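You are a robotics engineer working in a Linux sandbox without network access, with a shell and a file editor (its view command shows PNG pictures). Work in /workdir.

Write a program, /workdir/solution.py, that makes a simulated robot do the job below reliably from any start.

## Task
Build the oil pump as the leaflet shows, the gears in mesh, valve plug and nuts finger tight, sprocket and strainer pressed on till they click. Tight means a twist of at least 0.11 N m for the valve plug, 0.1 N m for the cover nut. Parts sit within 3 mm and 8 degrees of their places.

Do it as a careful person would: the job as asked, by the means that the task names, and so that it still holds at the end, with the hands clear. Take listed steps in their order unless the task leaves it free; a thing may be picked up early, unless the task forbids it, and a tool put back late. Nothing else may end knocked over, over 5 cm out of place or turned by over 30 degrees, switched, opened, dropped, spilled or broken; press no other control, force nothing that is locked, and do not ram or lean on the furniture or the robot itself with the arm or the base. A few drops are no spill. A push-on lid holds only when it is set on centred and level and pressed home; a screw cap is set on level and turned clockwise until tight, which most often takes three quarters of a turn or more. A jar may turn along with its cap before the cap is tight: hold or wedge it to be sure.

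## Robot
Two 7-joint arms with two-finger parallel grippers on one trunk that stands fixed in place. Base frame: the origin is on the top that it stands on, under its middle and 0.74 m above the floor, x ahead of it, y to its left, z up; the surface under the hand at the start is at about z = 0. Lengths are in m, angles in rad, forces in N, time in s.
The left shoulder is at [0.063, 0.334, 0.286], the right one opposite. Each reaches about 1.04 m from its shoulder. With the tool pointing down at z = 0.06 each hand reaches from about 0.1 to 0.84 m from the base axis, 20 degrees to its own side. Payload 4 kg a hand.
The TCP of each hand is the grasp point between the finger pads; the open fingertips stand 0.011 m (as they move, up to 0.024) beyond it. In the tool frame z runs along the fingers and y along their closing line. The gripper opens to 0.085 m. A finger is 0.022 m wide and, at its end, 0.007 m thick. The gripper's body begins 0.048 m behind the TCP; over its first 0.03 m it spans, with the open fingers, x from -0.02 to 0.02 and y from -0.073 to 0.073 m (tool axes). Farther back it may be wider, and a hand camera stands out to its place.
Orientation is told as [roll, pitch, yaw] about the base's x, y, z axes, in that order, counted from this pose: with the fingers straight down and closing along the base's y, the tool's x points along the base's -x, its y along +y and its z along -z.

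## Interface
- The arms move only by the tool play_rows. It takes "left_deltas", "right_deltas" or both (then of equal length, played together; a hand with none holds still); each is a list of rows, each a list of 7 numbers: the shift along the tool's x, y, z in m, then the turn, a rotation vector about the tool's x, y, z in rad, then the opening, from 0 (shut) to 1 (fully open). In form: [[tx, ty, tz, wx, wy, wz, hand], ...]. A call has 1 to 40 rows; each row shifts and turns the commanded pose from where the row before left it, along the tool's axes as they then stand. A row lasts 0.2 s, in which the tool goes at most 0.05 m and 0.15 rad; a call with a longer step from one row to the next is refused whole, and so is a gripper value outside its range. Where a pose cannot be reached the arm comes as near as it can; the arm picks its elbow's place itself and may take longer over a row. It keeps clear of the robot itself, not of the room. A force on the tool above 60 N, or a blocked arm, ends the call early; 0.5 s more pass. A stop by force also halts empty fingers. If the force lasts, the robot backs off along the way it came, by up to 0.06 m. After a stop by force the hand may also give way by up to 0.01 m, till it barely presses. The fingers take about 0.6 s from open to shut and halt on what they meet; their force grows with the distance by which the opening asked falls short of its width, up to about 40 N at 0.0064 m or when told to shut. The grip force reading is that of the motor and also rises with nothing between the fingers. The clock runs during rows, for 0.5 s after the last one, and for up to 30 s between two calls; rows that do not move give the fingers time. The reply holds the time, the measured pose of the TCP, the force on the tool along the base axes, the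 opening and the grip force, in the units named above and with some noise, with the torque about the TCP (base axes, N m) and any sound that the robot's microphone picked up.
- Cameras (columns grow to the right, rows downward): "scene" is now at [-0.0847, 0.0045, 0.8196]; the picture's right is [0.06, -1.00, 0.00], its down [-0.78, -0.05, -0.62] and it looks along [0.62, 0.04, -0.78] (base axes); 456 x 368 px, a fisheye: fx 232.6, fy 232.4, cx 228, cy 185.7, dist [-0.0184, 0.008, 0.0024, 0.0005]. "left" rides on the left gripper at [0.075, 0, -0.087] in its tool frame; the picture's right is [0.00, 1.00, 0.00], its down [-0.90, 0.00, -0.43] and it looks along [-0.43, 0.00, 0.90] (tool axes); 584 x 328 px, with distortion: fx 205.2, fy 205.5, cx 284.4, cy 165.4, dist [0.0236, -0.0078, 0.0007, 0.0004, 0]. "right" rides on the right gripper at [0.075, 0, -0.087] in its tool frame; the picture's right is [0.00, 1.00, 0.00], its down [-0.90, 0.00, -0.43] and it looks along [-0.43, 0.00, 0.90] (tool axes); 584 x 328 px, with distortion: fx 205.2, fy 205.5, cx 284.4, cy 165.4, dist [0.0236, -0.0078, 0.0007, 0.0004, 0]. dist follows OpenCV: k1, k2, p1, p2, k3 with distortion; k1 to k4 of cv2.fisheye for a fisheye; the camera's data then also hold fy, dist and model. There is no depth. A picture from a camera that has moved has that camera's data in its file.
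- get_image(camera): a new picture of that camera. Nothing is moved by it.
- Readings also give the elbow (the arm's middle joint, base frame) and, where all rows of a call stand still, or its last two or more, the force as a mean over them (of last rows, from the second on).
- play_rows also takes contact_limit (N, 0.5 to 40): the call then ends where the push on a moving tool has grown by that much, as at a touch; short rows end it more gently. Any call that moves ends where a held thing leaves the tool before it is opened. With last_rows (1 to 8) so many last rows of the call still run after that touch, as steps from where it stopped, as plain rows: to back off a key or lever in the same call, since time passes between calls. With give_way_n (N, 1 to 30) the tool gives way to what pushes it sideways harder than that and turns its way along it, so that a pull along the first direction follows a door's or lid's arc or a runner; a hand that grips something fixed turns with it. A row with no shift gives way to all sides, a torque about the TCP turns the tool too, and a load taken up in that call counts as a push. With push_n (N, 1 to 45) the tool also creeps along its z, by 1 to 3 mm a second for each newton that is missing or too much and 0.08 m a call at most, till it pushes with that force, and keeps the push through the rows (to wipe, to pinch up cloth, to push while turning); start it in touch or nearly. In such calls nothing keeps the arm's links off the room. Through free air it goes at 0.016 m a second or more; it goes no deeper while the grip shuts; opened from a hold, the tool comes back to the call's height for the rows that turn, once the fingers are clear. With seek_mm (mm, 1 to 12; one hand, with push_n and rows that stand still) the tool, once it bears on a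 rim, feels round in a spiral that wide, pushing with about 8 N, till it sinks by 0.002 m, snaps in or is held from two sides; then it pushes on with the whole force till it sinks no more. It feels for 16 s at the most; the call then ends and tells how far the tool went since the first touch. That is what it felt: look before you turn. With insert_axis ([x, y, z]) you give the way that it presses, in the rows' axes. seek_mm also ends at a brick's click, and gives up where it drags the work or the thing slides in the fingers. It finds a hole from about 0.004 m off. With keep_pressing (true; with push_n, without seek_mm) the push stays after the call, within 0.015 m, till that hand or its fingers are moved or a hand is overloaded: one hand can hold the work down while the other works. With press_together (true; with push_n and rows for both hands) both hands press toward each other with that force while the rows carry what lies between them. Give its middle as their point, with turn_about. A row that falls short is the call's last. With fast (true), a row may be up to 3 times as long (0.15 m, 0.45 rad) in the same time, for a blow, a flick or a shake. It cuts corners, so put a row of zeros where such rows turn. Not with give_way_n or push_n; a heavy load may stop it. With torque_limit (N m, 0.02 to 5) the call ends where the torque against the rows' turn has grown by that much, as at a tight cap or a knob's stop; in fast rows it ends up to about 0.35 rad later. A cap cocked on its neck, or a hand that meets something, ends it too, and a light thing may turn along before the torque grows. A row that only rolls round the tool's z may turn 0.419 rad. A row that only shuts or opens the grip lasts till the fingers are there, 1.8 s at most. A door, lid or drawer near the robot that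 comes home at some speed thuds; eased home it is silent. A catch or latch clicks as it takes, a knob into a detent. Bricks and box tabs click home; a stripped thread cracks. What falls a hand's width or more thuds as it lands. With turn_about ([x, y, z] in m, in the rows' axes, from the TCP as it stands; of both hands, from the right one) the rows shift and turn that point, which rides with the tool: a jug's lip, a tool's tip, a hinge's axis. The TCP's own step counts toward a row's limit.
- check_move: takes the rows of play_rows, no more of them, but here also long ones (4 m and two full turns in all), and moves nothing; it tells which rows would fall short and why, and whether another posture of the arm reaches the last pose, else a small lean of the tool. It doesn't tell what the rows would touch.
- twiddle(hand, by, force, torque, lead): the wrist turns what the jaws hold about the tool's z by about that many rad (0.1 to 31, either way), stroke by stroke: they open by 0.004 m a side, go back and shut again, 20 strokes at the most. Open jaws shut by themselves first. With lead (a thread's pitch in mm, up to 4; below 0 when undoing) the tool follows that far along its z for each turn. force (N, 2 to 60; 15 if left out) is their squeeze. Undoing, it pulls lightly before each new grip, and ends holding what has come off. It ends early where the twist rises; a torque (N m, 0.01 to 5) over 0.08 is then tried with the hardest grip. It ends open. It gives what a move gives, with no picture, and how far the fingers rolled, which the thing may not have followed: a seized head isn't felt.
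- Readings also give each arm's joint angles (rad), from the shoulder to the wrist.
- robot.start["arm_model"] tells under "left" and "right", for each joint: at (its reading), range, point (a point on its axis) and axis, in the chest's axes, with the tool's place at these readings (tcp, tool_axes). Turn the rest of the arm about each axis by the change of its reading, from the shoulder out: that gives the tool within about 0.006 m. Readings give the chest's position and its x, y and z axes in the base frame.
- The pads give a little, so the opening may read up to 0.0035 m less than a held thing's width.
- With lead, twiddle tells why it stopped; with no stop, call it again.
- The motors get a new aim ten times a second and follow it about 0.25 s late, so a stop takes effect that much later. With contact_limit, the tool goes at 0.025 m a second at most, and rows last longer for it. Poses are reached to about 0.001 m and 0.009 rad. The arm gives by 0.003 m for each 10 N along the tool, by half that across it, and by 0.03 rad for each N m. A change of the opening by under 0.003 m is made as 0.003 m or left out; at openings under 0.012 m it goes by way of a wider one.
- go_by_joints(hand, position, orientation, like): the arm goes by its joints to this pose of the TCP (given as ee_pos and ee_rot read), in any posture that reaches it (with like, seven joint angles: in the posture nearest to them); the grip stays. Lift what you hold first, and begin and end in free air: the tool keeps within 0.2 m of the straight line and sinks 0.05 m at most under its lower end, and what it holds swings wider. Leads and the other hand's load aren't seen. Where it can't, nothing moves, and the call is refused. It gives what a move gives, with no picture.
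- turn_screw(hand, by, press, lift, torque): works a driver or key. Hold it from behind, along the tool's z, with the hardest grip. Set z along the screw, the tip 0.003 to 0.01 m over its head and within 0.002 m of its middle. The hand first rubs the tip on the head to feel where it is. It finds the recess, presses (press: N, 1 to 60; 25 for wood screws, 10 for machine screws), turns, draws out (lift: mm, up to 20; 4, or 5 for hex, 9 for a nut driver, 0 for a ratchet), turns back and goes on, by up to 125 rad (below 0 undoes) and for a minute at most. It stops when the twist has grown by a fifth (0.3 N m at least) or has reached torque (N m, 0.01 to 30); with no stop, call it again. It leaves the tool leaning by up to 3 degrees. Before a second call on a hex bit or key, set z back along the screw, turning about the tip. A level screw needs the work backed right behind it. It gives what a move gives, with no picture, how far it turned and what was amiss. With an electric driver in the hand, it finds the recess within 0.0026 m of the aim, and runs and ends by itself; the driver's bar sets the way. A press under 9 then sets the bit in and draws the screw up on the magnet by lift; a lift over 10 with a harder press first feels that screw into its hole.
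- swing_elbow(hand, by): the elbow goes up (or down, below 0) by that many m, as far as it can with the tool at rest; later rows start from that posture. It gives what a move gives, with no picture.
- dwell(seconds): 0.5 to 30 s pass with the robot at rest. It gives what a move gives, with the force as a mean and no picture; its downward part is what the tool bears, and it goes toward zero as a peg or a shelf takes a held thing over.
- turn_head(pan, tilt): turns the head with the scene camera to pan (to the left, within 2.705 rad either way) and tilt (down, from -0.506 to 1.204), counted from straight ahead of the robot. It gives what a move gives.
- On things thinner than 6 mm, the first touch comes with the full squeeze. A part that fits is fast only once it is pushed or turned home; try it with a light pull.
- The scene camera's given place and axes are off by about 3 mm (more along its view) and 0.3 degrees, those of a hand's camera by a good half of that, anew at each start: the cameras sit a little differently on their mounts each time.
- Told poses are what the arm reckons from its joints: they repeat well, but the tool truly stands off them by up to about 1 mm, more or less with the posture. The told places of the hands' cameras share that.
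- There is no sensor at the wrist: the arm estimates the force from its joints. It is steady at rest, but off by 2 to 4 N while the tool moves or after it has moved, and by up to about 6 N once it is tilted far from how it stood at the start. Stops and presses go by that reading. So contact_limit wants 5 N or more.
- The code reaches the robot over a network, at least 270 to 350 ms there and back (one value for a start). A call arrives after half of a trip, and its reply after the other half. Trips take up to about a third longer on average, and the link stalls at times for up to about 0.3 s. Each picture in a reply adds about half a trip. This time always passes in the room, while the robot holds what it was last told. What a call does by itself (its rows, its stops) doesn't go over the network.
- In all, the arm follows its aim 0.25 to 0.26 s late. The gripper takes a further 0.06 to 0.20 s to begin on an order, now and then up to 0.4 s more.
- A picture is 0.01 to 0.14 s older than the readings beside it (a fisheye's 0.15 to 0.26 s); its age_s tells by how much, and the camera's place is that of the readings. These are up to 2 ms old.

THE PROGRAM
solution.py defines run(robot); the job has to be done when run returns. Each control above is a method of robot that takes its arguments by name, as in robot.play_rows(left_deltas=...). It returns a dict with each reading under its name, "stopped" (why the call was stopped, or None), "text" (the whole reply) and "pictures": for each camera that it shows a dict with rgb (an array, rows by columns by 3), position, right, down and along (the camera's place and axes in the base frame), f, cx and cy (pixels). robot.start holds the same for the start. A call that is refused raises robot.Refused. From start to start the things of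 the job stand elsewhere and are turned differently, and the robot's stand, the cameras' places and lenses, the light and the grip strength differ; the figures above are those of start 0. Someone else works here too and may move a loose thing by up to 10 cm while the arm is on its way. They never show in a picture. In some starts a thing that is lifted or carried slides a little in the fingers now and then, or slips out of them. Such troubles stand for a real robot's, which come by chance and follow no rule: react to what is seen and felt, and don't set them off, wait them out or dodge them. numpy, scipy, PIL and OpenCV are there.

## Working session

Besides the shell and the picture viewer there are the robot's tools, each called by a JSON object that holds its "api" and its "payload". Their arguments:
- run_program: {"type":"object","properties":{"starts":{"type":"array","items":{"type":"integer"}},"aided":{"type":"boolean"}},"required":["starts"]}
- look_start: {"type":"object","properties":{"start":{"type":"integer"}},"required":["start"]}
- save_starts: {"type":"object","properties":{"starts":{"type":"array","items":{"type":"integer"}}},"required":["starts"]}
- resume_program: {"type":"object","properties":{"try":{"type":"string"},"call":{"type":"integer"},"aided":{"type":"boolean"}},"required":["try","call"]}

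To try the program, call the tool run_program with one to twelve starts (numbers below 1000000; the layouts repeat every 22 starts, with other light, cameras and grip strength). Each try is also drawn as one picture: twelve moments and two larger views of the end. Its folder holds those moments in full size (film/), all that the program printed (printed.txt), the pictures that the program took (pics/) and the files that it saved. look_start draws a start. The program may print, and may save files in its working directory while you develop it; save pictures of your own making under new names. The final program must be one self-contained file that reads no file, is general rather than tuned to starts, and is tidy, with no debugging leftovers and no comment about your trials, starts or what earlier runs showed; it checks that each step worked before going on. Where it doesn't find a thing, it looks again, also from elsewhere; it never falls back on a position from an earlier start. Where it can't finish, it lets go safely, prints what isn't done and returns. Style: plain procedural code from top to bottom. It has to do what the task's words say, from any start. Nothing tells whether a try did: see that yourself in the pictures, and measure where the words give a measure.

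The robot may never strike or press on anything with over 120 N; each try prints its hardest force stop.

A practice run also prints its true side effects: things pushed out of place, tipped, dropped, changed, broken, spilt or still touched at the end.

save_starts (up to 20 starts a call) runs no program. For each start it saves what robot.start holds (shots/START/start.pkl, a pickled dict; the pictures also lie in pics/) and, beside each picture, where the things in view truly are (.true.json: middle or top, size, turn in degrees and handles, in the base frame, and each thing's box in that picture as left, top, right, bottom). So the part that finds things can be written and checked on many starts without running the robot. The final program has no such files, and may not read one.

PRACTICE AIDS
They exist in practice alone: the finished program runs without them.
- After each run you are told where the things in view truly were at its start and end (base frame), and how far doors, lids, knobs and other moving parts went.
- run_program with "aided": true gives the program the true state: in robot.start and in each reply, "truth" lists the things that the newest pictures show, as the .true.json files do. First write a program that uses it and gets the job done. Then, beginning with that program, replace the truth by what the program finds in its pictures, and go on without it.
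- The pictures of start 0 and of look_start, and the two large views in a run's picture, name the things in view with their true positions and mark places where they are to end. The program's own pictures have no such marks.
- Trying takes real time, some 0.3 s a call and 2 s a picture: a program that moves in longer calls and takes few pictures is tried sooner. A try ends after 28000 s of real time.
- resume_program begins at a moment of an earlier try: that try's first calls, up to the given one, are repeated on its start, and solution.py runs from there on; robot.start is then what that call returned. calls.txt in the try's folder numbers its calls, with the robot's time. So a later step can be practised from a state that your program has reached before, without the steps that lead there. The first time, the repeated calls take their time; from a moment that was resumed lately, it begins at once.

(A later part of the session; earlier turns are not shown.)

```bash
cd /workdir && cat src/25_arm.py src/30_vision.py
```

```text
# ---------------------------------------------------------------- the arms and grippers

SHOULDERS = {'left': np.array([0.06, 0.33, 0.286]), 'right': np.array([0.06, -0.33, 0.286])}
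SIDES = {'left': 1, 'right': -1}
UPPER_ARM, FOREARM, WRIST = 0.4208, 0.3144, 0.3095
FULL_GAP = 0.085
DOWNWARD = about_y(np.pi)
CAMERA = shift([0.075, 0, -0.087]) @ about_y(-0.4452) @ about_z(np.pi / 2)


def fingertip(gap):
    """How far the fingertips stand beyond the TCP at this opening."""
    return np.sqrt(0.0567 ** 2 - (0.0372 - (FULL_GAP - gap) / 2) ** 2) - 0.0318


def gripper_boxes(narrow, wide):
    """Low and high corners of boxes that hold one half of the gripper as it opens from narrow to wide."""
    inner, outer, far, near = narrow / 2, wide / 2, fingertip(narrow), fingertip(wide)
    return np.array([[[-0.011, inner, near - 0.038], [0.011, outer + 0.007, far]],
                     [[-0.009, inner, near - 0.042], [0.009, outer + 0.0135, far - 0.006]],
                     [[-0.014, inner + 0.002, near - 0.056], [0.014, outer + 0.034, far - 0.041]],
                     [[-0.020, inner + 0.002, -0.060], [0.020, outer / 2 + 0.056, far - 0.054]],
                     [[-0.020, -0.010, -0.097], [0.020, outer / 4 + 0.067, -0.048]],
                     [[-0.058, -0.010, -0.180], [0.099, 0.024, -0.083]],
                     [[-0.042, -0.010, -0.360], [0.042, 0.044, -0.083]]])


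def box_corners(boxes):
    picks = np.indices((2, 2, 2)).reshape(3, -1).T
    return boxes[:, picks, [0, 1, 2]]


def joints_for(hand, tools):
    """Joint angles, elbow up, for these tool poses, and how far each posture is from its nearest limit (rad)."""
    side = SIDES[hand]
    wrist = spot(tools, [0, 0, -WRIST]) - SHOULDERS[hand]
    heading, distance = np.arctan2(wrist[..., 1], wrist[..., 0]), np.linalg.norm(wrist, axis=-1)
    bend = np.arccos(np.clip((distance ** 2 - UPPER_ARM ** 2 - FOREARM ** 2) / (2 * UPPER_ARM * FOREARM), -1, 1))
    lean = np.arccos(wrist[..., 2] / distance) - np.arctan2(FOREARM * np.sin(bend), UPPER_ARM + FOREARM * np.cos(bend))
    rest = inverse(about_z(heading) @ about_y(lean + bend)) @ tools @ about_z(np.pi)
    k = np.where(rest[..., 0, 2] >= 0, 1, -1)
    angles = np.stack([-side * heading, lean, 0 * lean, bend, side * np.arctan2(k * rest[..., 1, 2], k * rest[..., 0, 2]),
                       k * tilt_of(rest), side * np.arctan2(k * rest[..., 2, 1], -k * rest[..., 2, 0])], -1)
    spare = np.minimum(np.array([2.9, 2.1, 1, 2.5, 3, 2.0, 3.0]) - np.abs(angles), 1).min(-1)
    return angles, np.minimum(spare, bend - 0.25)


def arm_at(hand, angles):
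    """Elbow, wrist and tool pose at these joint angles."""
    side, q = SIDES[hand], np.moveaxis(np.asarray(angles, float), -1, 0)
    elbow = shift(SHOULDERS[hand]) @ about_z(-side * q[0]) @ about_y(q[1]) @ shift(UPPER_ARM * UP)
    wrist = elbow @ about_z(side * q[2]) @ about_y(q[3]) @ shift(FOREARM * UP)
    tool = wrist @ about_z(side * q[4]) @ about_y(q[5]) @ about_z(side * q[6] + np.pi) @ shift(WRIST * UP)
    return elbow[..., :3, 3], wrist[..., :3, 3], tool


# ---------------------------------------------------------------- pictures and fits

DIRECTIONS = 8

# Each colour against the mat's: the logarithms of red over green, blue over green and green, and their spreads.
COLOURS = {
    'mat': ((0.0, 0.0, -0.1), (0.05, 0.05, 0.45)),
    'grey': ((0.29, 0.17, 0.0), (0.07, 0.06, 0.6)),
    'black': ((0.27, 0.19, -1.15), (0.1, 0.1, 0.4)),
    'plate': ((0.08, 0.46, -0.45), (0.07, 0.07, 0.4)),
    'blue': ((-0.08, 0.78, -0.9), (0.1, 0.18, 0.55)),
    'wood': ((0.57, -0.25, -0.05), (0.07, 0.08, 0.45)),
    'brass': ((0.32, -0.4, -0.2), (0.1, 0.28, 0.5)),
    'red': ((1.2, -0.08, -0.65), (0.17, 0.08, 0.35)),
}
LABELS = list(COLOURS) + ['dim', 'unknown']


def label_colours(rgb):
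    """Each pixel's place in LABELS. Mirroring steel shows as a dim patch of the ground's own colour."""
    soft = cv2.GaussianBlur(rgb, (0, 0), 0.7) + 12
    green = (soft[..., 1] > 1.08 * soft[..., 0]) & (soft[..., 1] > 1.1 * soft[..., 2])
    if green.sum() > 3000:
        bot['mat'] = np.median(soft[green], 0)
    level = np.log(soft / bot['mat'])
    tone = level - level[..., 1:2] * np.float32([1, 0, 1])
    labels = np.argmin([(((tone[..., [0, 2, 1]] - np.float32(mean)) / np.float32(spread)) ** 2).sum(-1) + 2 * np.log(spread).sum()
                        for mean, spread in COLOURS.values()], 0).astype(np.uint8)
    ground = (labels == LABELS.index('mat')) | (labels == LABELS.index('plate'))
    labels[ground & (soft[..., 1] < 0.82 * cv2.medianBlur(soft[..., 1].clip(0, 255).astype(np.uint8), 41))] = LABELS.index('dim')
    return labels


def prepare(picture, hand, gap):
    """A picture without its distortion, with its edge points and, for each direction, the nearest of them."""
    f, centre = picture['f'], np.array([picture['cx'], picture['cy']])
    height, width = picture['rgb'].shape[:2]
    lens = np.array([[f, 0, centre[0]], [0, picture['fy'], centre[1]], [0, 0, 1]])
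    ideal = np.array([[f, 0, centre[0]], [0, f, centre[1]], [0, 0, 1]])
    maps = cv2.initUndistortRectifyMap(lens, np.array(picture['dist'], float), None, ideal, (width, height), cv2.CV_32FC1)
    rgb = cv2.remap(picture['rgb'].astype(np.float32), *maps, cv2.INTER_CUBIC, borderMode=cv2.BORDER_REPLICATE).clip(0, 255)
    soft = cv2.GaussianBlur(rgb, (0, 0), 0.6)
    gx, gy = (cv2.Scharr(soft, -1, *d, scale=1 / 32) for d in ((1, 0), (0, 1)))
    xx, yy, xy = (gx * gx).sum(2), (gy * gy).sum(2), (gx * gy).sum(2)
    angle = 0.5 * np.arctan2(2 * xy, xx - yy)
    steep = np.sqrt(np.hypot(xx - yy, 2 * xy))
    nx, ny = np.cos(angle), np.sin(angle)
    u, v = np.meshgrid(np.arange(width, dtype=np.float32), np.arange(height, dtype=np.float32))
    before, after = (cv2.remap(steep, u + s * nx, v + s * ny, cv2.INTER_LINEAR) for s in (-1, 1))
    floor = 2.5 * np.median(steep) + 0.012 * soft.mean(2)
    ridge = (steep > before) & (steep >= after) & (steep > floor)
    offset = 0.5 * (after - before)[ridge] / (2 * steep - before - after)[ridge]
    strength = 1 - (floor / steep.clip(1e-6))[ridge] ** 2 * 0.8
    points = np.c_[u[ridge] + offset * nx[ridge], v[ridge] + offset * ny[ridge], strength]
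    nearest = np.zeros((DIRECTIONS, height, width), np.uint16)
    for k in range(DIRECTIONS):
        chosen = ridge & (np.cos(2 * (angle - k * np.pi / DIRECTIONS)) > np.cos(0.8))
        labels = cv2.distanceTransformWithLabels((~chosen).astype(np.uint8), cv2.DIST_L2, 5, labelType=cv2.DIST_LABEL_PIXEL)[1]
        nearest[k] = np.r_[0, np.flatnonzero(chosen[ridge])][labels]
    axes = Rotation.from_matrix(np.array([picture['right'], picture['down'], picture['along']], float).T)
    told = shift(picture['position'] - np.mean(bot['bias'][hand], 0)) @ turned(axes.as_rotvec())
    view = dict(hand=hand, told=told, tool=told @ inverse(CAMERA), rgb=rgb.astype(np.uint8), f=f, centre=centre, labels=label_colours(rgb),
                points=points.astype(np.float32), nearest=nearest, fingers=np.full((height, width), 9, np.float16))
    mount_camera(view)
    for corners in box_corners(gripper_boxes(gap, gap)[:4]):
        for side in (1, -1):
            uv, depth = project(view, carry(view['tool'], corners * [1, side, 1]))
            mask = cv2.fillConvexPoly(np.zeros((height, width), np.uint8), cv2.convexHull(np.rint(uv).astype(np.int32)), 1)
            view['fingers'][cv2.dilate(mask, np.ones((3, 3), np.uint8)) > 0] = 0
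    view['fingers'][int(0.86 * height):] = 0
    view['depth'] = view['fingers']
    return view


def mount_camera(view):
    error = bot['mount'][view['hand']]
    pose = view['told'] @ shift(error[:3]) @ turned(error[3:])
    view['eye'], view['axes'] = pose[:3, 3], pose[:3, :3]


def project(view, points):
    """Pixels and depths of points in the base frame."""
    local = (points - view['eye']) @ view['axes']
    depth = np.maximum(local[..., 2], 0.01)
    return view['centre'] + view['f'] * local[..., :2] / depth[..., None], depth


def pixel_of(view, uv):
    height, width = view['fingers'].shape
    column, row = np.rint(uv[..., 0]), np.rint(uv[..., 1])
    inside = (column > 1) & (column < width - 2) & (row > 1) & (row < height - 2)
    return row.clip(0, height - 1).astype(np.int32), column.clip(0, width - 1).astype(np.int32), inside


def depth_of(view, pose, skin, cell):
    """How far a surface is from the camera at each pixel."""
    uv, depth = project(view, carry(pose, skin))
    row, column, inside = pixel_of(view, uv)
    image = np.full(view['fingers'].shape, 9, np.float32)
    np.minimum.at(image, (row[inside], column[inside]), depth[inside].astype(np.float32))
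    size = 5 if inside.any() and cell / np.median(depth[inside]) > 0.006 else 3
    return cv2.erode(image, np.ones((size, size), np.uint8))


def shows_as(material):
    return np.array([LOOKS[material].get(label, 0) for label in LABELS], np.float32)


def hide_behind(views, others):
    """Notes in each view what the fingers and these other things cover, and which colours they don't account for."""
    for view in views:
        view['depth'], view['fresh'] = view['fingers'].astype(np.float32), view['labels'].copy()
        rays = np.dstack([(np.indices(view['depth'].shape)[::-1].transpose(1, 2, 0) - view['centre']) / view['f'], np.ones(view['depth'].shape)]) @ view['axes'].T
        ground = view['eye'][:2] + rays[..., :2] * view['eye'][2] / np.maximum(-rays[..., 2:], 1e-3)
        known = ((ground < bench['low'] + 0.015) | (ground > bench['high'] - 0.015)).any(2) & (view['labels'] > 0)
        for other in others:
            model = model_of(other['kind'])
            for material, skin in model['skins'].items():
                depth = depth_of(view, other['pose'], skin, model['cell'])
                view['depth'] = np.minimum(view['depth'], depth)
                wide, slim = (morph(np.uint8(depth < 9), np.ones((5, 5), np.uint8)) > 0 for morph in (cv2.dilate, cv2.erode))
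                blends = ('dim', 'brass') if material in ('wood', 'red') else ('dim',)
                known |= wide & (shows_as(material) > 0.5)[view['labels']] | wide & ~slim & np.isin(LABELS, blends)[view['labels']]
        view['fresh'][known] = LABELS.index('unknown')


def match_edges(view, points, tangents, pivot):
    """For edge samples: the miss across the edge and the distance to the nearest like edge point (px), that point's
    strength, whether the sample can be seen, and how the miss changes as the thing shifts and turns about pivot."""
    axes = view['axes'].astype(np.float32)
    local = (points - view['eye'].astype(np.float32)) @ axes
    depth = np.maximum(local[..., 2:], 0.01)
    uv = view['centre'].astype(np.float32) + view['f'] * local[..., :2] / depth
    plane = np.cross(local, tangents @ axes)
    plane /= np.hypot(plane[..., :1], plane[..., 1:2]) + 1e-9
    row, column, inside = pixel_of(view, uv)
    direction = np.rint(np.arctan2(plane[..., 1], plane[..., 0]) * (DIRECTIONS / np.pi)).astype(np.int32) % DIRECTIONS
    found = view['points'][view['nearest'][direction, row, column]]
    gap = found[..., :2] - uv
    miss = gap[..., 0] * plane[..., 0] + gap[..., 1] * plane[..., 1]
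    along = np.abs(gap[..., 0] * plane[..., 1] - gap[..., 1] * plane[..., 0])
    distance = np.hypot(miss, np.maximum(along - 0.7, 0))
    seen = inside & (depth[..., 0] < view['depth'][row, column] + 0.005)
    push = (plane * (view['f'] / depth)) @ axes.T
    return miss, distance, found[..., 2], seen, np.concatenate([push, np.cross(points - pivot, push)], -1)


def fit_poses(model, views, poses, widths, count, free=np.eye(6)):
    """Moves many guessed poses onto the pictures' edges, with ever narrower catch widths (px), and scores them.
    The rows of free are the shifts and turns that are allowed."""
    ways = np.array([way * (3 / model['size'] if np.any(way[3:]) else 1) for way in free])
    samples = [outlines_for(model, spot(inverse(poses), view['eye']), count) for view in views]
    for step, width in enumerate(list(widths) + [widths[-1]]):
        pivots = spot(poses, model['middle'])
        normal, pull = np.zeros((len(poses), 6, 6)), np.zeros((len(poses), 6))
        got, possible = np.zeros(len(poses)), np.zeros(len(poses))
        single = poses.astype(np.float32)
        for view, (points, tangents, weight) in zip(views, samples):
            miss, distance, strength, seen, slope = match_edges(
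                view, carry(single, points), tangents @ single[:, :3, :3].swapaxes(1, 2), pivots[:, None].astype(np.float32))
            trust = weight * seen * strength / (1 + (distance / width) ** 2) ** 2
            got += trust.sum(1)
            possible += (weight * np.where(seen, 1, 0.1)).sum(1)
            weighted = slope * trust[..., None]
            normal += weighted.swapaxes(1, 2) @ slope
            pull += (weighted * miss[..., None]).sum(1)
        if step == len(widths):
            return poses, got / (possible + 1e-6)
        normal = ways @ normal @ ways.T
        damping = 0.004 * width * np.trace(normal, axis1=1, axis2=2) / len(ways) + 1.0
        move = 1.4 * np.linalg.solve(normal + damping[:, None, None] * np.eye(len(ways)), (pull @ ways.T)[..., None])[..., 0] @ ways
        poses = shift(pivots + move[:, :3]) @ turned(move[:, 3:]) @ shift(-pivots) @ poses


def calibrate(hand, pose, views):
    """Finds how a hand's camera truly sits on its mount, from views of the pump, which stands about at pose."""
    samples = [visible_edges(model_of('pump'), spot(inverse(pose), view['eye']), 1200) for view in views]
    firmness = np.r_[np.repeat([1 / 0.0015 ** 2, 2 / 0.003 ** 2], 3), 1e4, 1e4, 1 / 0.0007 ** 2, 10]
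    for width in (4, 3, 3, 2, 2, 1.5, 1.5, 1, 1, 1, 0.7, 0.7):
        normal, pull = np.diag(firmness), -firmness * np.r_[bot['mount'][hand], 0, 0, pose[2, 3], 0]
        for view, rows in zip(views, samples):
            mount_camera(view)
            points = carry(pose, rows[:, :3])
            miss, distance, strength, seen, slope = match_edges(view, points, rows[:, 3:6] @ pose[:3, :3].T, pose[:3, 3])
            trust = 0.3 * rows[:, 6] * seen * strength / (1 + (distance / width) ** 2) ** 2
            slope = np.c_[-slope[:, :3] @ view['axes'], -np.cross(points - view['eye'], slope[:, :3]) @ view['axes'], slope[:, [0, 1, 2, 5]]]
            normal += (slope * trust[:, None]).T @ slope
            pull += slope.T @ (trust * miss)
        move = np.linalg.solve(normal, pull)
        bot['mount'][hand] = bot['mount'][hand] + move[:6]
        pose = shift(move[6:9]) @ pose @ about_z(move[9])
```

```bash
cd /workdir && cat src/35_find.py
```

```text
# ---------------------------------------------------------------- finding things

LEANING = {'pump': (0,), 'gear block': (0,), 'valve block': (0,), 'rest': (0,), 'gasket': (0, 0.25, 0.5), 'cover': (0, 0.25, 0.5, np.pi),
           'spindle': (0, 0.4, 0.8, 1.2, 1.57), 'spring': (0, 0.4, 0.8, 1.2, 1.57), 'idler gear': (0, 0.4, 0.8, 1.2, 1.57),
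           'piston': (0, 0.4, 0.8, 1.2, 1.57)}
TWO_FACED = ('spindle', 'idler gear', 'spring', 'gasket')
LARGE_TO_SMALL = (('pump',), ('gasket', 'cover', 'gear block', 'valve block'), ('rest', 'strainer', 'sprocket', 'drive gear', 'idler gear'),
                  ('spindle', 'spring', 'plug', 'piston', 'nut'))
FLAT = np.eye(6)[[0, 1, 5]]
VOXEL = 0.004


@functools.cache
def colours_of(kind):
    """For each label, how surely this kind of thing shows it."""
    return np.max([shows_as(material) for material in model_of(kind)['skins']], 0)


def foot_of(kind, pose):
    """The height of a thing's lowest point."""
    return (model_of(kind)['edges'][:, 0] @ pose[2, :3]).min() + pose[2, 3]


@functools.cache
def attitudes(kind):
    """Poses in which a kind of thing may lie, with its middle over the origin and its lowest point on the mat."""
    model = model_of(kind)
    pitch = 2 * np.pi / model['fold']
    spins = np.linspace(0, pitch, max(1, round(pitch / (0.17 if model['size'] > 0.1 else 0.3))), endpoint=False)
    poses = []
    for tilt in LEANING.get(kind, (0, 0.4, 0.8, 1.2, 1.65, 2.1, np.pi)):
        for heading in np.linspace(0, 2 * np.pi, max(1, round(16 * np.sin(tilt))), endpoint=False):
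            poses += list(about_z(heading) @ about_y(tilt) @ about_z(spins - heading) @ shift(-model['middle']))
    return np.array([shift(-foot_of(kind, pose) * UP) @ pose for pose in poses])


def views_on(views, place, count):
    """The nearest views in which a place is in the picture and mostly uncovered."""
    worth = []
    for view in views:
        uv, depth = project(view, place + 0.008 * np.r_[np.eye(3), -np.eye(3)[:2]])
        row, column, inside = pixel_of(view, uv)
        worth.append((inside & (depth < view['depth'][row, column] + 0.012)).mean() / np.linalg.norm(view['eye'] - place))
    return [views[k] for k in np.argsort(worth)[::-1][:count] if worth[k] > 0]


def behind_leaflet(points):
    local = carry(inverse(of_kind('leaflet')[0]['pose']), points)
    return (local[:, 2] < 0.003) & (np.abs(local[:, 1]) < 0.225)


def over_housing(points):
    pose = of_kind('pump')[0]['pose']
    return np.zeros(len(points), bool) if pose is None else (np.abs(carry(inverse(pose), points)[:, :2] - [0.025, 0]) < [0.08, 0.045]).all(1)


def strange_voxels(views, low, high):
    """Voxels between two corners that show neither as mat nor as a known thing, with each label's share of the views."""
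    shape = np.r_[np.ceil((high - low) / VOXEL).astype(int), 22]
    cells = np.indices(shape, np.int16).reshape(3, -1).T
    points = (cells + np.float32(0.5)) * VOXEL + np.float32([*low, 0])
    keep = ~behind_leaflet(points) & ((cells[:, 2] < 13) | over_housing(points))
    cells, points, counts = cells[keep], points[keep], np.zeros((keep.sum(), len(LABELS)), np.uint8)
    for view in views:
        uv, depth = project(view, points)
        row, column, inside = pixel_of(view, uv)
        seen = np.flatnonzero(inside & (depth < np.minimum(view['depth'][row, column], 0.5)))
        counts[seen, view['fresh'][row[seen], column[seen]]] += 1
        keep = counts[:, 0] < 3 + 0.5 * counts[:, 1:-1].sum(1)
        cells, points, counts = cells[keep], points[keep], counts[keep]
    shares = counts / (counts[:, :-1].sum(1, keepdims=True) + np.float32(0.3) * counts[:, -1:] + 1)
    return dict(corner=np.r_[low, 0], cell=VOXEL, shape=shape, cells=cells, shares=shares)


def colour_share(kind, pose, views):
    """How much of a thing's outline in the views is filled by its own colours, unless other things account for them."""
    model = model_of(kind)
    own = every_pixel = 0
    for view in views:
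        uv, depth = project(view, carry(pose, model['hull']))
        row, column, inside = pixel_of(view, uv)
        seen = inside & (depth < view['depth'][row, column] + 0.005)
        own += sum(weight * colours_of(kind)[view[name][row[seen], column[seen]]].sum() for name, weight in (('labels', 0.4), ('fresh', 0.6)))
        every_pixel += seen.sum()
    return own / (every_pixel + 0.1 * len(model['hull']))


def bodies_near(kind, pose, others):
    middle = spot(pose, model_of(kind)['middle'])
    for other in others:
        model = model_of(other['kind'])
        if np.linalg.norm(spot(other['pose'], model['middle']) - middle) < (model['size'] + model_of(kind)['size']) / 2 + 0.01:
            yield model, inverse(other['pose'])


def overlap(kind, pose, others):
    """How much of a thing would lie inside the mat or other things."""
    points = carry(pose, model_of(kind)['bulk'])
    inside = (points[:, 2] < -0.002) | behind_leaflet(points)
    for model, back in bodies_near(kind, pose, others):
        inside |= filled(model, model['core'], carry(back, points))
    return inside.mean()


def footing(kind, pose, others):
    """How far a thing floats over what is under it, and whether another thing props it up."""
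    points = carry(pose, model_of(kind)['hull'])
    drops = np.arange(-0.006, 0.02, 0.001)
    air, propped = foot_of(kind, pose), False
    for model, back in bodies_near(kind, pose, others):
        touches = filled(model, model['body'], carry(back, points - drops[:, None, None] * UP)).sum(1)
        air = min(air, drops[touches > 0.01 * len(points)].min(initial=1) - 0.001)
        raised = points[points[:, 2] > points[:, 2].min() + 0.004]
        propped |= filled(model, model['body'], carry(back, raised + 0.0025 * np.r_[np.eye(3)[:2], -np.eye(3)][:, None])).any()
    return air, propped


def rested(kind, pose, others):
    """The pose that a thing would topple into on level ground, set down on what is under it."""
    model = model_of(kind)
    angles = np.radians(np.arange(-90, 91))
    middle = spot(pose, model['middle'])
    poses = shift(middle) @ turned(np.outer(angles, unit(np.cross(UP, pose[:3, 2])))) @ shift(-middle) @ pose
    height = (poses[:, 2, :3] @ (model['balance'] - model['edges'][::5, 0]).T).max(1)
    lows = np.flatnonzero(height <= ndimage.minimum_filter1d(height, 21))
    pose = poses[lows[np.abs(angles[lows]).argmin()]]
    if abs(pose[2, 2]) > 0.995:
        pose = shift(middle) @ turned(np.cross(pose[:3, 2] * np.sign(pose[2, 2]), UP)) @ shift(-middle) @ pose
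    return shift(-footing(kind, pose, others)[0] * UP) @ pose


def other_way_up(kind, pose):
    return pose @ shift(2 * model_of(kind)['middle']) @ about_y(np.pi) @ about_z(np.pi)


def judge(kind, poses, views, others):
    """The likeliest pose near some guessed ones, with its score. Poses of plain rest are favoured."""
    model = model_of(kind)
    widths, count = (2.5, 2, 1.5, 1.5, 1, 1), 250
    poses, scores = fit_poses(model, views, poses, widths, count, FLAT if LEANING.get(kind) == (0,) else np.eye(6))
    options = [(score, pose, False) for score, pose in zip(scores, poses)]
    if LEANING.get(kind) != (0,):
        poses = poses[np.argsort(-scores)[:3]]
        upright = attitudes(kind)[attitudes(kind)[:, 2, 2] > 0.999] if model['size'] < 0.1 else np.zeros((0, 4, 4))
        upright = shift(spot(poses[0], model['middle']) - model['middle'][2] * UP) @ upright
        poses, scores = fit_poses(model, views, np.array([rested(kind, pose, others) for pose in (*poses, *upright)]), (3,) + widths, count, FLAT)
        options += [(score * (1.2 if model['size'] < 0.1 else 1.08), pose, True) for score, pose in zip(scores, poses)]
    best = dict(kind=kind, pose=poses[0], score=0)
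    for score, pose, at_rest in sorted(options, key=lambda option: -option[0]):
        if kind in TWO_FACED and pose[2, 2] < 0:
            pose = other_way_up(kind, pose)
        score *= 1 - (0.12 if kind == 'piston' else 0.07) * tilt_of(pose)
        if score > best['score']:
            floating, propped = footing(kind, pose, others)
            score *= min(1, 0.3 + colour_share(kind, pose, views)) * np.interp(overlap(kind, pose, others), (0.1, 0.4), (1, 0.3))
            if model['size'] < 0.1:
                score *= np.interp(floating, (0.002, 0.01), (1, 0.6)) * (1 if at_rest or propped else 0.85)
            best = dict(kind=kind, pose=pose, score=score) if score > best['score'] else best
    return best


def candidates(kind, views, voxels, count):
    """Fits a kind of thing at so many places where its colours gather."""
    model = model_of(kind)
    votes = np.zeros(voxels['shape'], np.float32)
    votes[tuple(voxels['cells'].T)] = voxels['shares'] @ colours_of(kind)
    votes = ndimage.gaussian_filter(votes, 0.6)
    width = np.ptp(model['hull'][:, 1])
    heat = ndimage.uniform_filter(votes, np.clip([width / VOXEL, width / VOXEL, model['height'] / VOXEL], 2, [99, 99, 5]).astype(int)).max(2)
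    probes = model['hull'][np.random.default_rng(0).permutation(len(model['hull']))[:50]]
    probes = carry(attitudes(kind), probes)
    span = np.linspace(-1, 1, 9 if model['size'] > 0.2 else 7 if model['size'] > 0.1 else 5) * max(0.005, 0.25 * model['size'])
    rows, columns = np.indices(heat.shape)
    found = []
    for _ in range(count):
        peak = np.unravel_index(heat.argmax(), heat.shape)
        if heat[peak] < 0.07:
            break
        heat[np.hypot(rows - peak[0], columns - peak[1]) * VOXEL < max(0.012, 0.3 * model['size'])] = 0
        place = voxels['corner'] + np.r_[np.add(peak, 0.5) * VOXEL, 0]
        levels = (0,) if LEANING.get(kind) == (0,) else (0, 0.009, 0.016) + (0.0285, 0.053, 0.063) * int(over_housing(place[None])[0])
        places = place + np.array([[x, y, z] for x in span for y in span for z in levels])
        fill = np.array([filled(voxels, votes, probes + foot).mean(1) for foot in places])
        chosen = np.argsort(-fill.ravel())[:20]
        chosen = np.r_[chosen, (fill.argmax(0) * len(probes) + np.arange(len(probes)))[np.argsort(-fill.max(0))[:100]]]
        poses = shift(places[chosen // len(probes)]) @ attitudes(kind)[chosen % len(probes)]
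        near = views_on(views, spot(poses[0], model['middle']), 5)
        if near:
            widths = (8, 6, 5, 4, 3, 2) if model['size'] > 0.1 else (4, 3, 2.5, 2, 1.5)
            poses, scores = fit_poses(model, near, poses, widths, 90 if model['size'] > 0.1 else 60, FLAT if len(levels) == 1 else np.eye(6))
            found.append(judge(kind, poses[np.argsort(-scores)[:10]], near, others_than()))
    return found


def find(kinds, views, low, high, guesses=(), enough=0.21):
    """Gives poses to missing things of these kinds that the views show between two corners, the surest first."""
    for group in LARGE_TO_SMALL:
        wanted = [thing for thing in of_kind(*group) if thing['pose'] is None and thing['kind'] in kinds]
        if not wanted:
            continue
        hide_behind(views, others_than())
        voxels = strange_voxels(views, np.maximum(low, bench['low']), np.minimum(high, bench['high']))
        count = int((2 * len(wanted) + 3) * np.clip(np.prod(np.subtract(high, low)) / 0.1, 0.6, 1))
        found = [guess for kind in dict.fromkeys(thing['kind'] for thing in wanted) for guess in candidates(kind, views, voxels, count)]
        for guess in sorted(found + list(guesses), key=lambda option: -option['score']):
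            thing = next((thing for thing in wanted if thing['kind'] == guess['kind'] and thing['pose'] is None), None)
            if thing and guess['score'] > enough and overlap(guess['kind'], guess['pose'], others_than()) < 0.2:
                thing.update(guess)


def find_leaflet(leaflet, views):
    """The leaflet leans on its stand at the bench's far side, facing the robot."""
    places = [[x, y, 0.134] for x in bench['high'][0] - np.arange(0.1, 0.24, 0.02) for y in np.mean([bench['low'], bench['high']], 0)[1] + np.arange(-0.16, 0.17, 0.02)]
    poses = (shift(places)[:, None] @ about_z(np.array([-0.06, 0.06])) @ about_y(-1.047)).reshape(-1, 4, 4)
    poses, scores = fit_poses(model_of('leaflet'), views, poses, (16, 12, 8, 6, 4, 3, 2), 90, FLAT)
    leaflet.update(pose=poses[scores.argmax()], score=scores.max())


def mat_corners(scene):
    """The near right and far left corners of the green mat in a picture of the head's fisheye camera."""
    places = np.stack(np.meshgrid(np.arange(-0.4, 1.0, 0.005), np.arange(-1.1, 1.1, 0.005), [0.0], indexing='ij'), -1)[:, :, 0]
    local = (places - scene['position']) @ np.array([scene['right'], scene['down'], scene['along']]).T
    radius = np.maximum(np.hypot(local[..., 0], local[..., 1]), 1e-9)
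    angle = np.arctan2(radius, local[..., 2])
    scale = angle * np.polyval([*scene['dist'][::-1], 1], angle ** 2) / radius
    maps = (np.float32(scene[c] + scene[f] * scale * local[..., k]) for k, (c, f) in enumerate((('cx', 'f'), ('cy', 'fy'))))
    red, green, blue = cv2.remap(scene['rgb'], *maps, cv2.INTER_LINEAR).astype(float).transpose(2, 0, 1)
    regions, _ = ndimage.label(ndimage.binary_opening((green > 1.12 * red) & (green > 1.08 * blue) & (green > 25), np.ones((3, 3))))
    sizes = np.bincount(regions.ravel())
    mat = places[(regions > 0) & (sizes[regions] > 400), :2]
    if len(mat) < 4000:
        raise Stuck("the bench's mat isn't in sight")
    return np.percentile(mat, [0.3, 99.7], axis=0)
```

```bash
cd /workdir && cat src/40_motion.py src/45_look.py
```

```text
# ---------------------------------------------------------------- room to move

def points_of(others, near, radius, over=0.0):
    """Surface points of these things, within radius of a place and over a height."""
    points = np.concatenate([carry(other['pose'], model_of(other['kind'])['hull']) for other in others])
    return np.r_[points[(np.linalg.norm(points[:, :2] - near[:2], axis=1) < radius) & (points[:, 2] > over)], [[0, 0, -1]]]


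def room_to_points(tools, boxes, points):
    """For each tool pose, the gap between the gripper's boxes and the nearest of the points."""
    room = np.empty(len(tools))
    points = np.float32(points.T)
    for k, back in enumerate(np.float32(inverse(tools))):
        x, y, z = back[:3, :3] @ points + back[:3, 3:]
        close = (z < 0.045) & (np.abs(y) < 0.11) & (np.abs(x) < np.where(z < -0.06, 0.12, 0.04))
        local = np.stack([x[close], np.abs(y[close]), z[close]])
        room[k] = np.maximum(boxes[:, 0, :, None] - local, local - boxes[:, 1, :, None]).max(1).min(initial=0.02)
    return room


def room_to_bench(tools, boxes):
    """For each tool pose, the gripper's height over the mat and its gap to the walls behind and left of the mat."""
    corners = box_corners(boxes).reshape(-1, 3)
    corners = carry(tools, np.r_[corners, corners * [1, -1, 1]])
    return corners[..., 2].min(-1), (bench['high'] - 0.02 - corners[..., :2]).min((-1, -2))


def room_at(tools, narrow, wide, points):
    """For each tool pose, the room around the gripper as it opens from narrow to wide."""
    boxes = gripper_boxes(narrow, wide)
    height, wall = room_to_bench(tools, boxes)
    room = np.minimum(4 * (height - 0.0007), wall)
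    room[room > 0] = np.minimum(room[room > 0], room_to_points(tools[room > 0], boxes, points))
    return room


def link_room(hand, angles, stray=0.0):
    """The gap between an arm's links and the walls or the head's post."""
    elbow, wrist, tool = arm_at(hand, angles)
    wall = np.minimum((bench['high'] - elbow[..., :2]).min(-1) - 0.07 - stray, (bench['high'] - wrist[..., :2]).min(-1) - 0.065)
    links = np.concatenate([np.linspace(a, b, 6) for a, b in ((SHOULDERS[hand], elbow), (elbow, wrist), (wrist, spot(tool, [0, 0, -0.1])))])
    return np.minimum(wall, np.linalg.norm(links[..., :2], axis=-1).min(0) - 0.115)


def arm_spare(hand, tools):
    """Joint angles for these tool poses, and how far the arm is from its limits and from the room (below 0: no go).
    The straighter the wrist, the more the elbow strays during rows."""
    angles, spare = joints_for(hand, tools)
    stray = 0.016 / np.maximum(np.abs(angles[..., 5]), 0.1)
    return angles, np.minimum(spare, 5 * link_room(hand, angles, stray))


def price(hand, tools, room):
    """What it costs an arm to work at these tool poses with so much room; endless where it can't."""
    angles, spare = arm_spare(hand, tools)
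    spare = np.minimum(spare, arm_spare(hand, shift(np.maximum(0.15 - tools[:, 2, 3], 0)[:, None] * UP) @ tools)[1])
    swing = 0 if bot['parked'][hand] else np.abs(angles - reading(hand, 'joint angles')).max(-1)
    cost = 0.0015 / np.maximum(room, 1e-4) + 0.03 / np.maximum(spare, 1e-3) + 0.1 * swing + 0.05 * angles[..., 6] ** 2
    for failed in bot['failures'][hand]:
        cost += 1.0 * ((np.linalg.norm(tools[:, :3, 3] - failed[:3, 3], axis=1) < 0.05) & (np.abs(tools - failed).max((1, 2)) < 0.3))
    return np.where((spare > 0.01) & (room > 0.0005), cost, np.inf)


# ---------------------------------------------------------------- moves

def ask(control, **arguments):
    """Calls one of the robot's controls, and notices when a held part has left the fingers."""
    bot['reply'] = getattr(bot['robot'], control)(**arguments)
    for hand, thing in bot['held'].items():
        if thing and reading(hand, 'finger_gap') < bot['opening'][hand] * FULL_GAP + 0.001:
            bot['held'][hand] = None
            thing.update(pose=None, last=tool_of(hand)[:3, 3] * [1, 1, 0])
            raise Setback(f"the {thing['kind']} slipped out of the fingers")
    return bot['reply']


def reading(hand, name):
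    return np.array(bot['reply'][f'{hand}_{name}'], float)


def tool_of(hand):
    return shift(reading(hand, 'ee_pos')) @ turned(Rotation.from_euler('xyz', reading(hand, 'ee_rot')).as_rotvec()) @ DOWNWARD


def picture(hand):
    """A view from a hand's camera, in the frame of the tool's readings, from which the camera's told place stands off a little."""
    taken = bot['robot'].get_image(camera=hand)['pictures'][hand]
    bot['bias'][hand].append(taken['position'] - (tool_of(hand) @ CAMERA)[:3, 3])
    return prepare(taken, hand, float(reading(hand, 'finger_gap')))


def commanded(hand):
    """The pose from which the next rows will count: the last one asked for, if the tool got there."""
    asked, tool = bot['asked'][hand], tool_of(hand)
    return tool if asked is None or np.abs(asked - tool)[:3, 3].max() > 0.005 or np.abs(asked - tool).max() > 0.04 else asked


def follow(hand, path, **options):
    """Takes the tool from its commanded pose through a path of poses; tells whether it was stopped."""
    steps = inverse(np.r_[commanded(hand)[None], path[:-1]]) @ path
    rows = np.c_[steps[:, :3, 3], turn_of(steps), np.full(len(steps), bot['opening'][hand])].tolist()
    bot['asked'][hand] = None
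    stopped = any(ask('play_rows', **{hand + '_deltas': rows[k:k + 40]}, **options)['stopped'] for k in range(0, len(rows), 40))
    if not stopped and 'push_n' not in options:
        bot['asked'][hand] = path[-1]
    return stopped


def stay(hand, rows, **options):
    return follow(hand, np.tile(commanded(hand), (rows, 1, 1)), **options)


def straight_path(start, goal, pace):
    step = inverse(start) @ goal
    share = np.linspace(0, 1, 2 + int(max(np.linalg.norm(step[:3, 3]), np.linalg.norm(turn_of(step)) / 4) / pace))[1:, None]
    return start @ shift(share * step[:3, 3]) @ turned(share * turn_of(step))


def glide(hand, goal, pace=0.025, **options):
    return follow(hand, straight_path(commanded(hand), goal, pace), **options)


def rise(hand, height, **options):
    return glide(hand, shift(height * UP) @ commanded(hand), **options)


def set_gap(hand, gap):
    opening = float(np.clip(gap / FULL_GAP, 0, 1))
    if opening != bot['opening'][hand]:
        bot['opening'][hand] = opening
        stay(hand, 2)
    return float(reading(hand, 'finger_gap'))


def joint_path(start, goal):
    return np.linspace(start, goal, 2 + int(np.abs(goal - start).sum() / 0.1))


def by_joints(hand, goal):
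    """Takes an arm to goal with its elbow up. Where the robot knows no way, rows lead the tool along the joints' straight one."""
    angles, asked = joints_for(hand, goal)[0], bot['asked'][hand]
    try:
        bot['asked'][hand] = None
        ask('go_by_joints', hand=hand, position=goal[:3, 3].tolist(), like=angles.tolist(),
            orientation=Rotation.from_matrix((goal @ DOWNWARD)[:3, :3]).as_euler('xyz').tolist())
        bot['asked'][hand] = goal
    except bot['robot'].Refused:
        bot['asked'][hand] = asked
        path = np.r_[commanded(hand)[None], arm_at(hand, joint_path(reading(hand, 'joint angles'), angles))[2][1:-1], goal[None]]
        follow(hand, np.concatenate([straight_path(a, b, 0.035) for a, b in zip(path, path[1:])]))
    if np.linalg.norm(tool_of(hand)[:3, 3] - goal[:3, 3]) > 0.015 or np.abs(tool_of(hand) - goal).max() > 0.1:
        bot['failures'][hand].append(goal)
        raise Setback(f'the {hand} arm was stopped on its way')


def lowest(hand, tool):
    """Height of the lowest point of the gripper and of what it holds."""
    gap = float(reading(hand, 'finger_gap'))
    height = room_to_bench(tool, gripper_boxes(gap, gap))[0]
    held = bot['held'][hand]
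    return height if held is None else min(height, foot_of(held['kind'], tool @ held['in_hand']))


def path_room(hand, tools):
    """The least room that the gripper and what it holds have along these tool poses, over the low things."""
    boxes = gripper_boxes(0, FULL_GAP)
    points = points_of(others_than(bot['held'][hand]), tools[:, :3, 3].mean(0), np.ptp(tools[:, :2, 3], axis=0).sum() / 2 + 0.4, 0.06)
    room = min(room_to_points(tools, boxes, points).min(), room_to_bench(tools, boxes)[1].min())
    return min(room, min(lowest(hand, tool) for tool in tools[::3]) - (0.08 if bot['held'][hand] else 0.065))


def route_room(hand, stops):
    """The least room that arm and gripper have when the joints go straight from one tool pose to the next."""
    angles = np.array([joints_for(hand, stop)[0] for stop in stops])
    angles[0] += reading(hand, 'joint angles') - joints_for(hand, tool_of(hand))[0]
    path = np.concatenate([joint_path(a, b) for a, b in zip(angles, angles[1:])])
    return min(path_room(hand, arm_at(hand, path)[2]), link_room(hand, path).min() + 0.015, 10 * arm_spare(hand, np.array(stops[1:]))[1].min())


def home_of(hand):
    """A tool pose in free air in front of the arm."""
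    return shift([0.3, SIDES[hand] * 0.12, 0.33]) @ about_z(np.pi - SIDES[hand] * 0.7) @ DOWNWARD


def follow_route(hand, goal):
    """Lifts the tool and takes it by the joints to goal or straight over it, on the shortest route that has room."""
    routes = []
    for level in (0.102, 0.125, 0.16, 0.28):
        ends = [shift(max(0, level - lowest(hand, end)) * UP) @ end for end in (commanded(hand), goal)]
        routes += [ends, [ends[0], home_of(hand), ends[1]]]
    route = next((stops for stops in sorted(routes, key=len) if route_room(hand, stops) > 0.012), None)
    route = route or max(routes, key=lambda stops: route_room(hand, stops))
    if route[0][2, 3] > tool_of(hand)[2, 3] + 0.003:
        glide(hand, route[0])
    for stop in route[1:]:
        by_joints(hand, stop)


def park(hand):
    """Puts an arm away, high over its own shoulder."""
    if not bot['parked'][hand]:
        goal = arm_at(hand, [0.35 if hand == 'left' else 0, 0.03, 0, 0.6, 0, 1.6, 0])[2]
        (follow_route if tool_of(hand)[2, 3] < 0.26 else by_joints)(hand, goal)
        bot['parked'][hand] = True


def travel(hand, goal):
    """Takes the tool to goal over the top of everything on the bench, while the other arm is put away."""
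    park(HANDS[hand == 'left'])
    bot['parked'][hand] = False
    swing = np.abs(joints_for(hand, goal)[0] - reading(hand, 'joint angles')).max()
    distance = np.linalg.norm((goal - tool_of(hand))[:2, 3])
    if swing > 0.6 or (distance > 0.006 and path_room(hand, straight_path(tool_of(hand), goal, 0.015)) < 0.012):
        follow_route(hand, goal)
    if lowest(hand, goal) > 0.08:
        if np.linalg.norm((goal - tool_of(hand))[:3, 3]) > 0.003:
            glide(hand, goal)
    elif glide(hand, goal, contact_limit=10) and np.linalg.norm((goal - tool_of(hand))[:3, 3]) > 0.004:
        bot['failures'][hand].append(goal)
        raise Setback('the hand met something on its way down')


# ---------------------------------------------------------------- looking around

def sweep(ahead):
    """Pictures from a row of places across the bench, so far ahead of the robot."""
    views = []
    for hand in sorted(HANDS, key=bot['parked'].get):
        for offset in np.linspace(0.45, -0.03, 6):
            goal = shift([ahead, (bench['low'][1] + bench['high'][1]) / 2 + SIDES[hand] * offset, 0.185]) @ about_z(SIDES[hand] * np.pi / 2) @ DOWNWARD
            if arm_spare(hand, goal)[1] > 0 and path_room(hand, goal[None]) > 0.01:
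                set_gap(hand, FULL_GAP)
                travel(hand, goal)
                views.append(picture(hand))
    return views


def circle_pump(pump):
    """Pictures of the pump from each hand, turned three ways."""
    views = []
    for hand in sorted(HANDS, key=bot['parked'].get):
        way = pump['pose'][:3, 3] - SHOULDERS[hand]
        for turn in (-1.4, 0, 1.4):
            goal = shift(pump['pose'][:3, 3] + 0.145 * UP) @ about_z(np.arctan2(way[1], way[0]) + np.pi + turn) @ DOWNWARD
            if arm_spare(hand, goal)[1] > 0 and path_room(hand, goal[None]) > 0.01:
                travel(hand, goal)
                views.append(picture(hand))
    return views


def survey():
    """Finds the bench and everything on it, and how the hands' cameras sit."""
    for hand in HANDS[::-1]:
        park(hand)
    ask('turn_head', pan=float(np.arctan2((bench['low'][1] + bench['high'][1]) / 2, 0.45)), tilt=1.0)
    ask('dwell', seconds=0.5)
    bench['low'], bench['high'] = mat_corners(bot['robot'].get_image(camera='scene')['pictures']['scene'])
    views = sweep(max(0.3, bench['low'][0] + 0.34))
    find_leaflet(of_kind('leaflet')[0], views)
    pump = of_kind('pump')[0]
    for ahead in (None, 0.22, 0.38):
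        views += sweep(ahead) if ahead else []
        find(['pump'], views, bench['low'], bench['high'], enough=0.15)
        if pump['pose'] is not None:
            break
    else:
        raise Stuck("the pump's housing isn't in sight")
    views += circle_pump(pump)
    hide_behind(views, others_than(pump))
    near = views_on(views, pump['pose'][:3, 3], 12)
    for hand in HANDS:
        calibrate(hand, pump['pose'], [view for view in near if view['hand'] == hand])
    for view in views:
        mount_camera(view)
    pump['pose'] = fit_poses(model_of('pump'), near, pump['pose'][None], (2, 1.5, 1, 1), 1200, FLAT)[0][0]
    find(SHAPES, views, bench['low'], bench['high'])


def look(place, hand=None, distance=0.095, stands=((-0.01, 0.075), (-0.01, -0.075), (-0.085, 0)), leans=(0, 0.5, -0.5)):
    """Pictures of a place from well-spread directions, by this hand if it can take them."""
    offsets = shift([[x, y, -distance] for x, y in stands])
    tools = (shift(place) @ about_z(every(30))[:, None, None] @ about_y(np.array(leans))[:, None] @ DOWNWARD @ offsets).reshape(-1, 4, 4)
    tools[:, 2, 3] += np.maximum(0.088 - room_to_bench(tools, gripper_boxes(FULL_GAP, FULL_GAP))[0], 0)
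    tools = np.r_[tools, shift(0.04 * UP) @ tools]
    room = room_at(tools, 0, FULL_GAP, points_of(others_than(), place, 0.45, 0.06)) - 0.01
    rays = (tools @ CAMERA)[:, :3, 3] - place
    extra = 8 * np.linalg.norm(rays, axis=1) + 4 * (1 + tools[:, 2, 2])
    for other in of_kind('pump', 'column'):
        model = model_of(other['kind'])
        extra += 2 * filled(model, model['core'], carry(inverse(other['pose']), place + np.linspace(0.06, 1, 60)[:, None, None] * rays)).any(0)
    hand = min(HANDS, key=lambda name: np.sort(price(name, tools, room) + extra)[len(tools) // 40] + 0.4 * bot['parked'][name] - 0.8 * (name == hand))
    views = []
    for _ in range(len(stands) + 3):
        costs = price(hand, tools, room) + extra
        if not bot['parked'][hand]:
            costs += 0.25 * np.abs(joints_for(hand, tools)[0] - reading(hand, 'joint angles')).max(1)
        k = costs.argmin()
        if len(views) == len(stands) or costs[k] == np.inf:
            break
        try:
            travel(hand, tools[k])
        except Setback:
            extra[np.abs(tools - tools[k]).max((1, 2)) < 0.3] = np.inf
            continue
        set_gap(hand, FULL_GAP)
        views.append(picture(hand))
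        extra += 5 * np.maximum(0.6 - np.linalg.norm(unit(rays) - unit(rays[k]), axis=1), 0)
    return views


def inspect(place, hand=None, distance=0.095, target=None):
    """Takes a close look at a place and brings the poses of the loose things around it up to date."""
    views = look(place, hand, distance)
    guesses = []
    for thing in others_than():
        if not thing['fixed'] and np.linalg.norm(middle_of(thing)[:2] - place[:2]) < 0.07 + model_of(thing['kind'])['size'] / 2:
            hide_behind(views, others_than(thing))
            near = views_on(views, middle_of(thing), 3)
            if len(near) > 1 or (near and thing is target):
                guesses.append((thing, judge(thing['kind'], thing['pose'][None], near, others_than(thing))))
    for thing, guess in guesses:
        if thing is target or guess['score'] < 0.55 * min(thing['score'], 0.5):
            thing.update(pose=None, last=middle_of(thing) * [1, 1, 0])
        elif thing['kind'] in HOLDS and guess['score'] > thing['score']:
            thing.update(guess)
    reach = distance + 0.02
    find(SHAPES, views, place[:2] - reach, place[:2] + reach, [guess for thing, guess in guesses if thing['pose'] is None])
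    return views


def loose(kind):
    return [thing for thing in of_kind(kind) if not thing['fixed'] and thing['pose'] is not None]


def hunt(kind):
    """Searches for a missing part: around where it last was, then all over the bench, then close to what could hide it."""
    for thing in of_kind(kind):
        if thing['pose'] is None and thing.get('last') is not None:
            inspect(np.r_[np.clip(thing.pop('last')[:2], bench['low'] + 0.1, bench['high'] - 0.1), 0.0], distance=0.17)
            if loose(kind):
                return
    for ahead in (max(0.3, bench['low'][0] + 0.34), 0.2, bench['low'][0] + 0.48):
        find(SHAPES, sweep(ahead), bench['low'], bench['high'])
        if loose(kind):
            return
    places = [spot(of_kind('pump')[0]['pose'], [x, y, 0.01]) for x in (-0.08, 0.08) for y in (-0.05, 0.05)]
    places += [thing['pose'][:3, 3] + [x, y, 0] for thing in of_kind('column') for x, y in ((-0.02, 0.09), (-0.02, -0.09))]
    for place in places + [middle_of(thing) for thing in others_than() if not thing['fixed'] and model_of(thing['kind'])['size'] > 0.1]:
        if np.all((place[:2] > bench['low']) & (place[:2] < bench['high'])):
            inspect(place)
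        if loose(kind):
            return
    raise Stuck(f"the {kind} can't be found")
```

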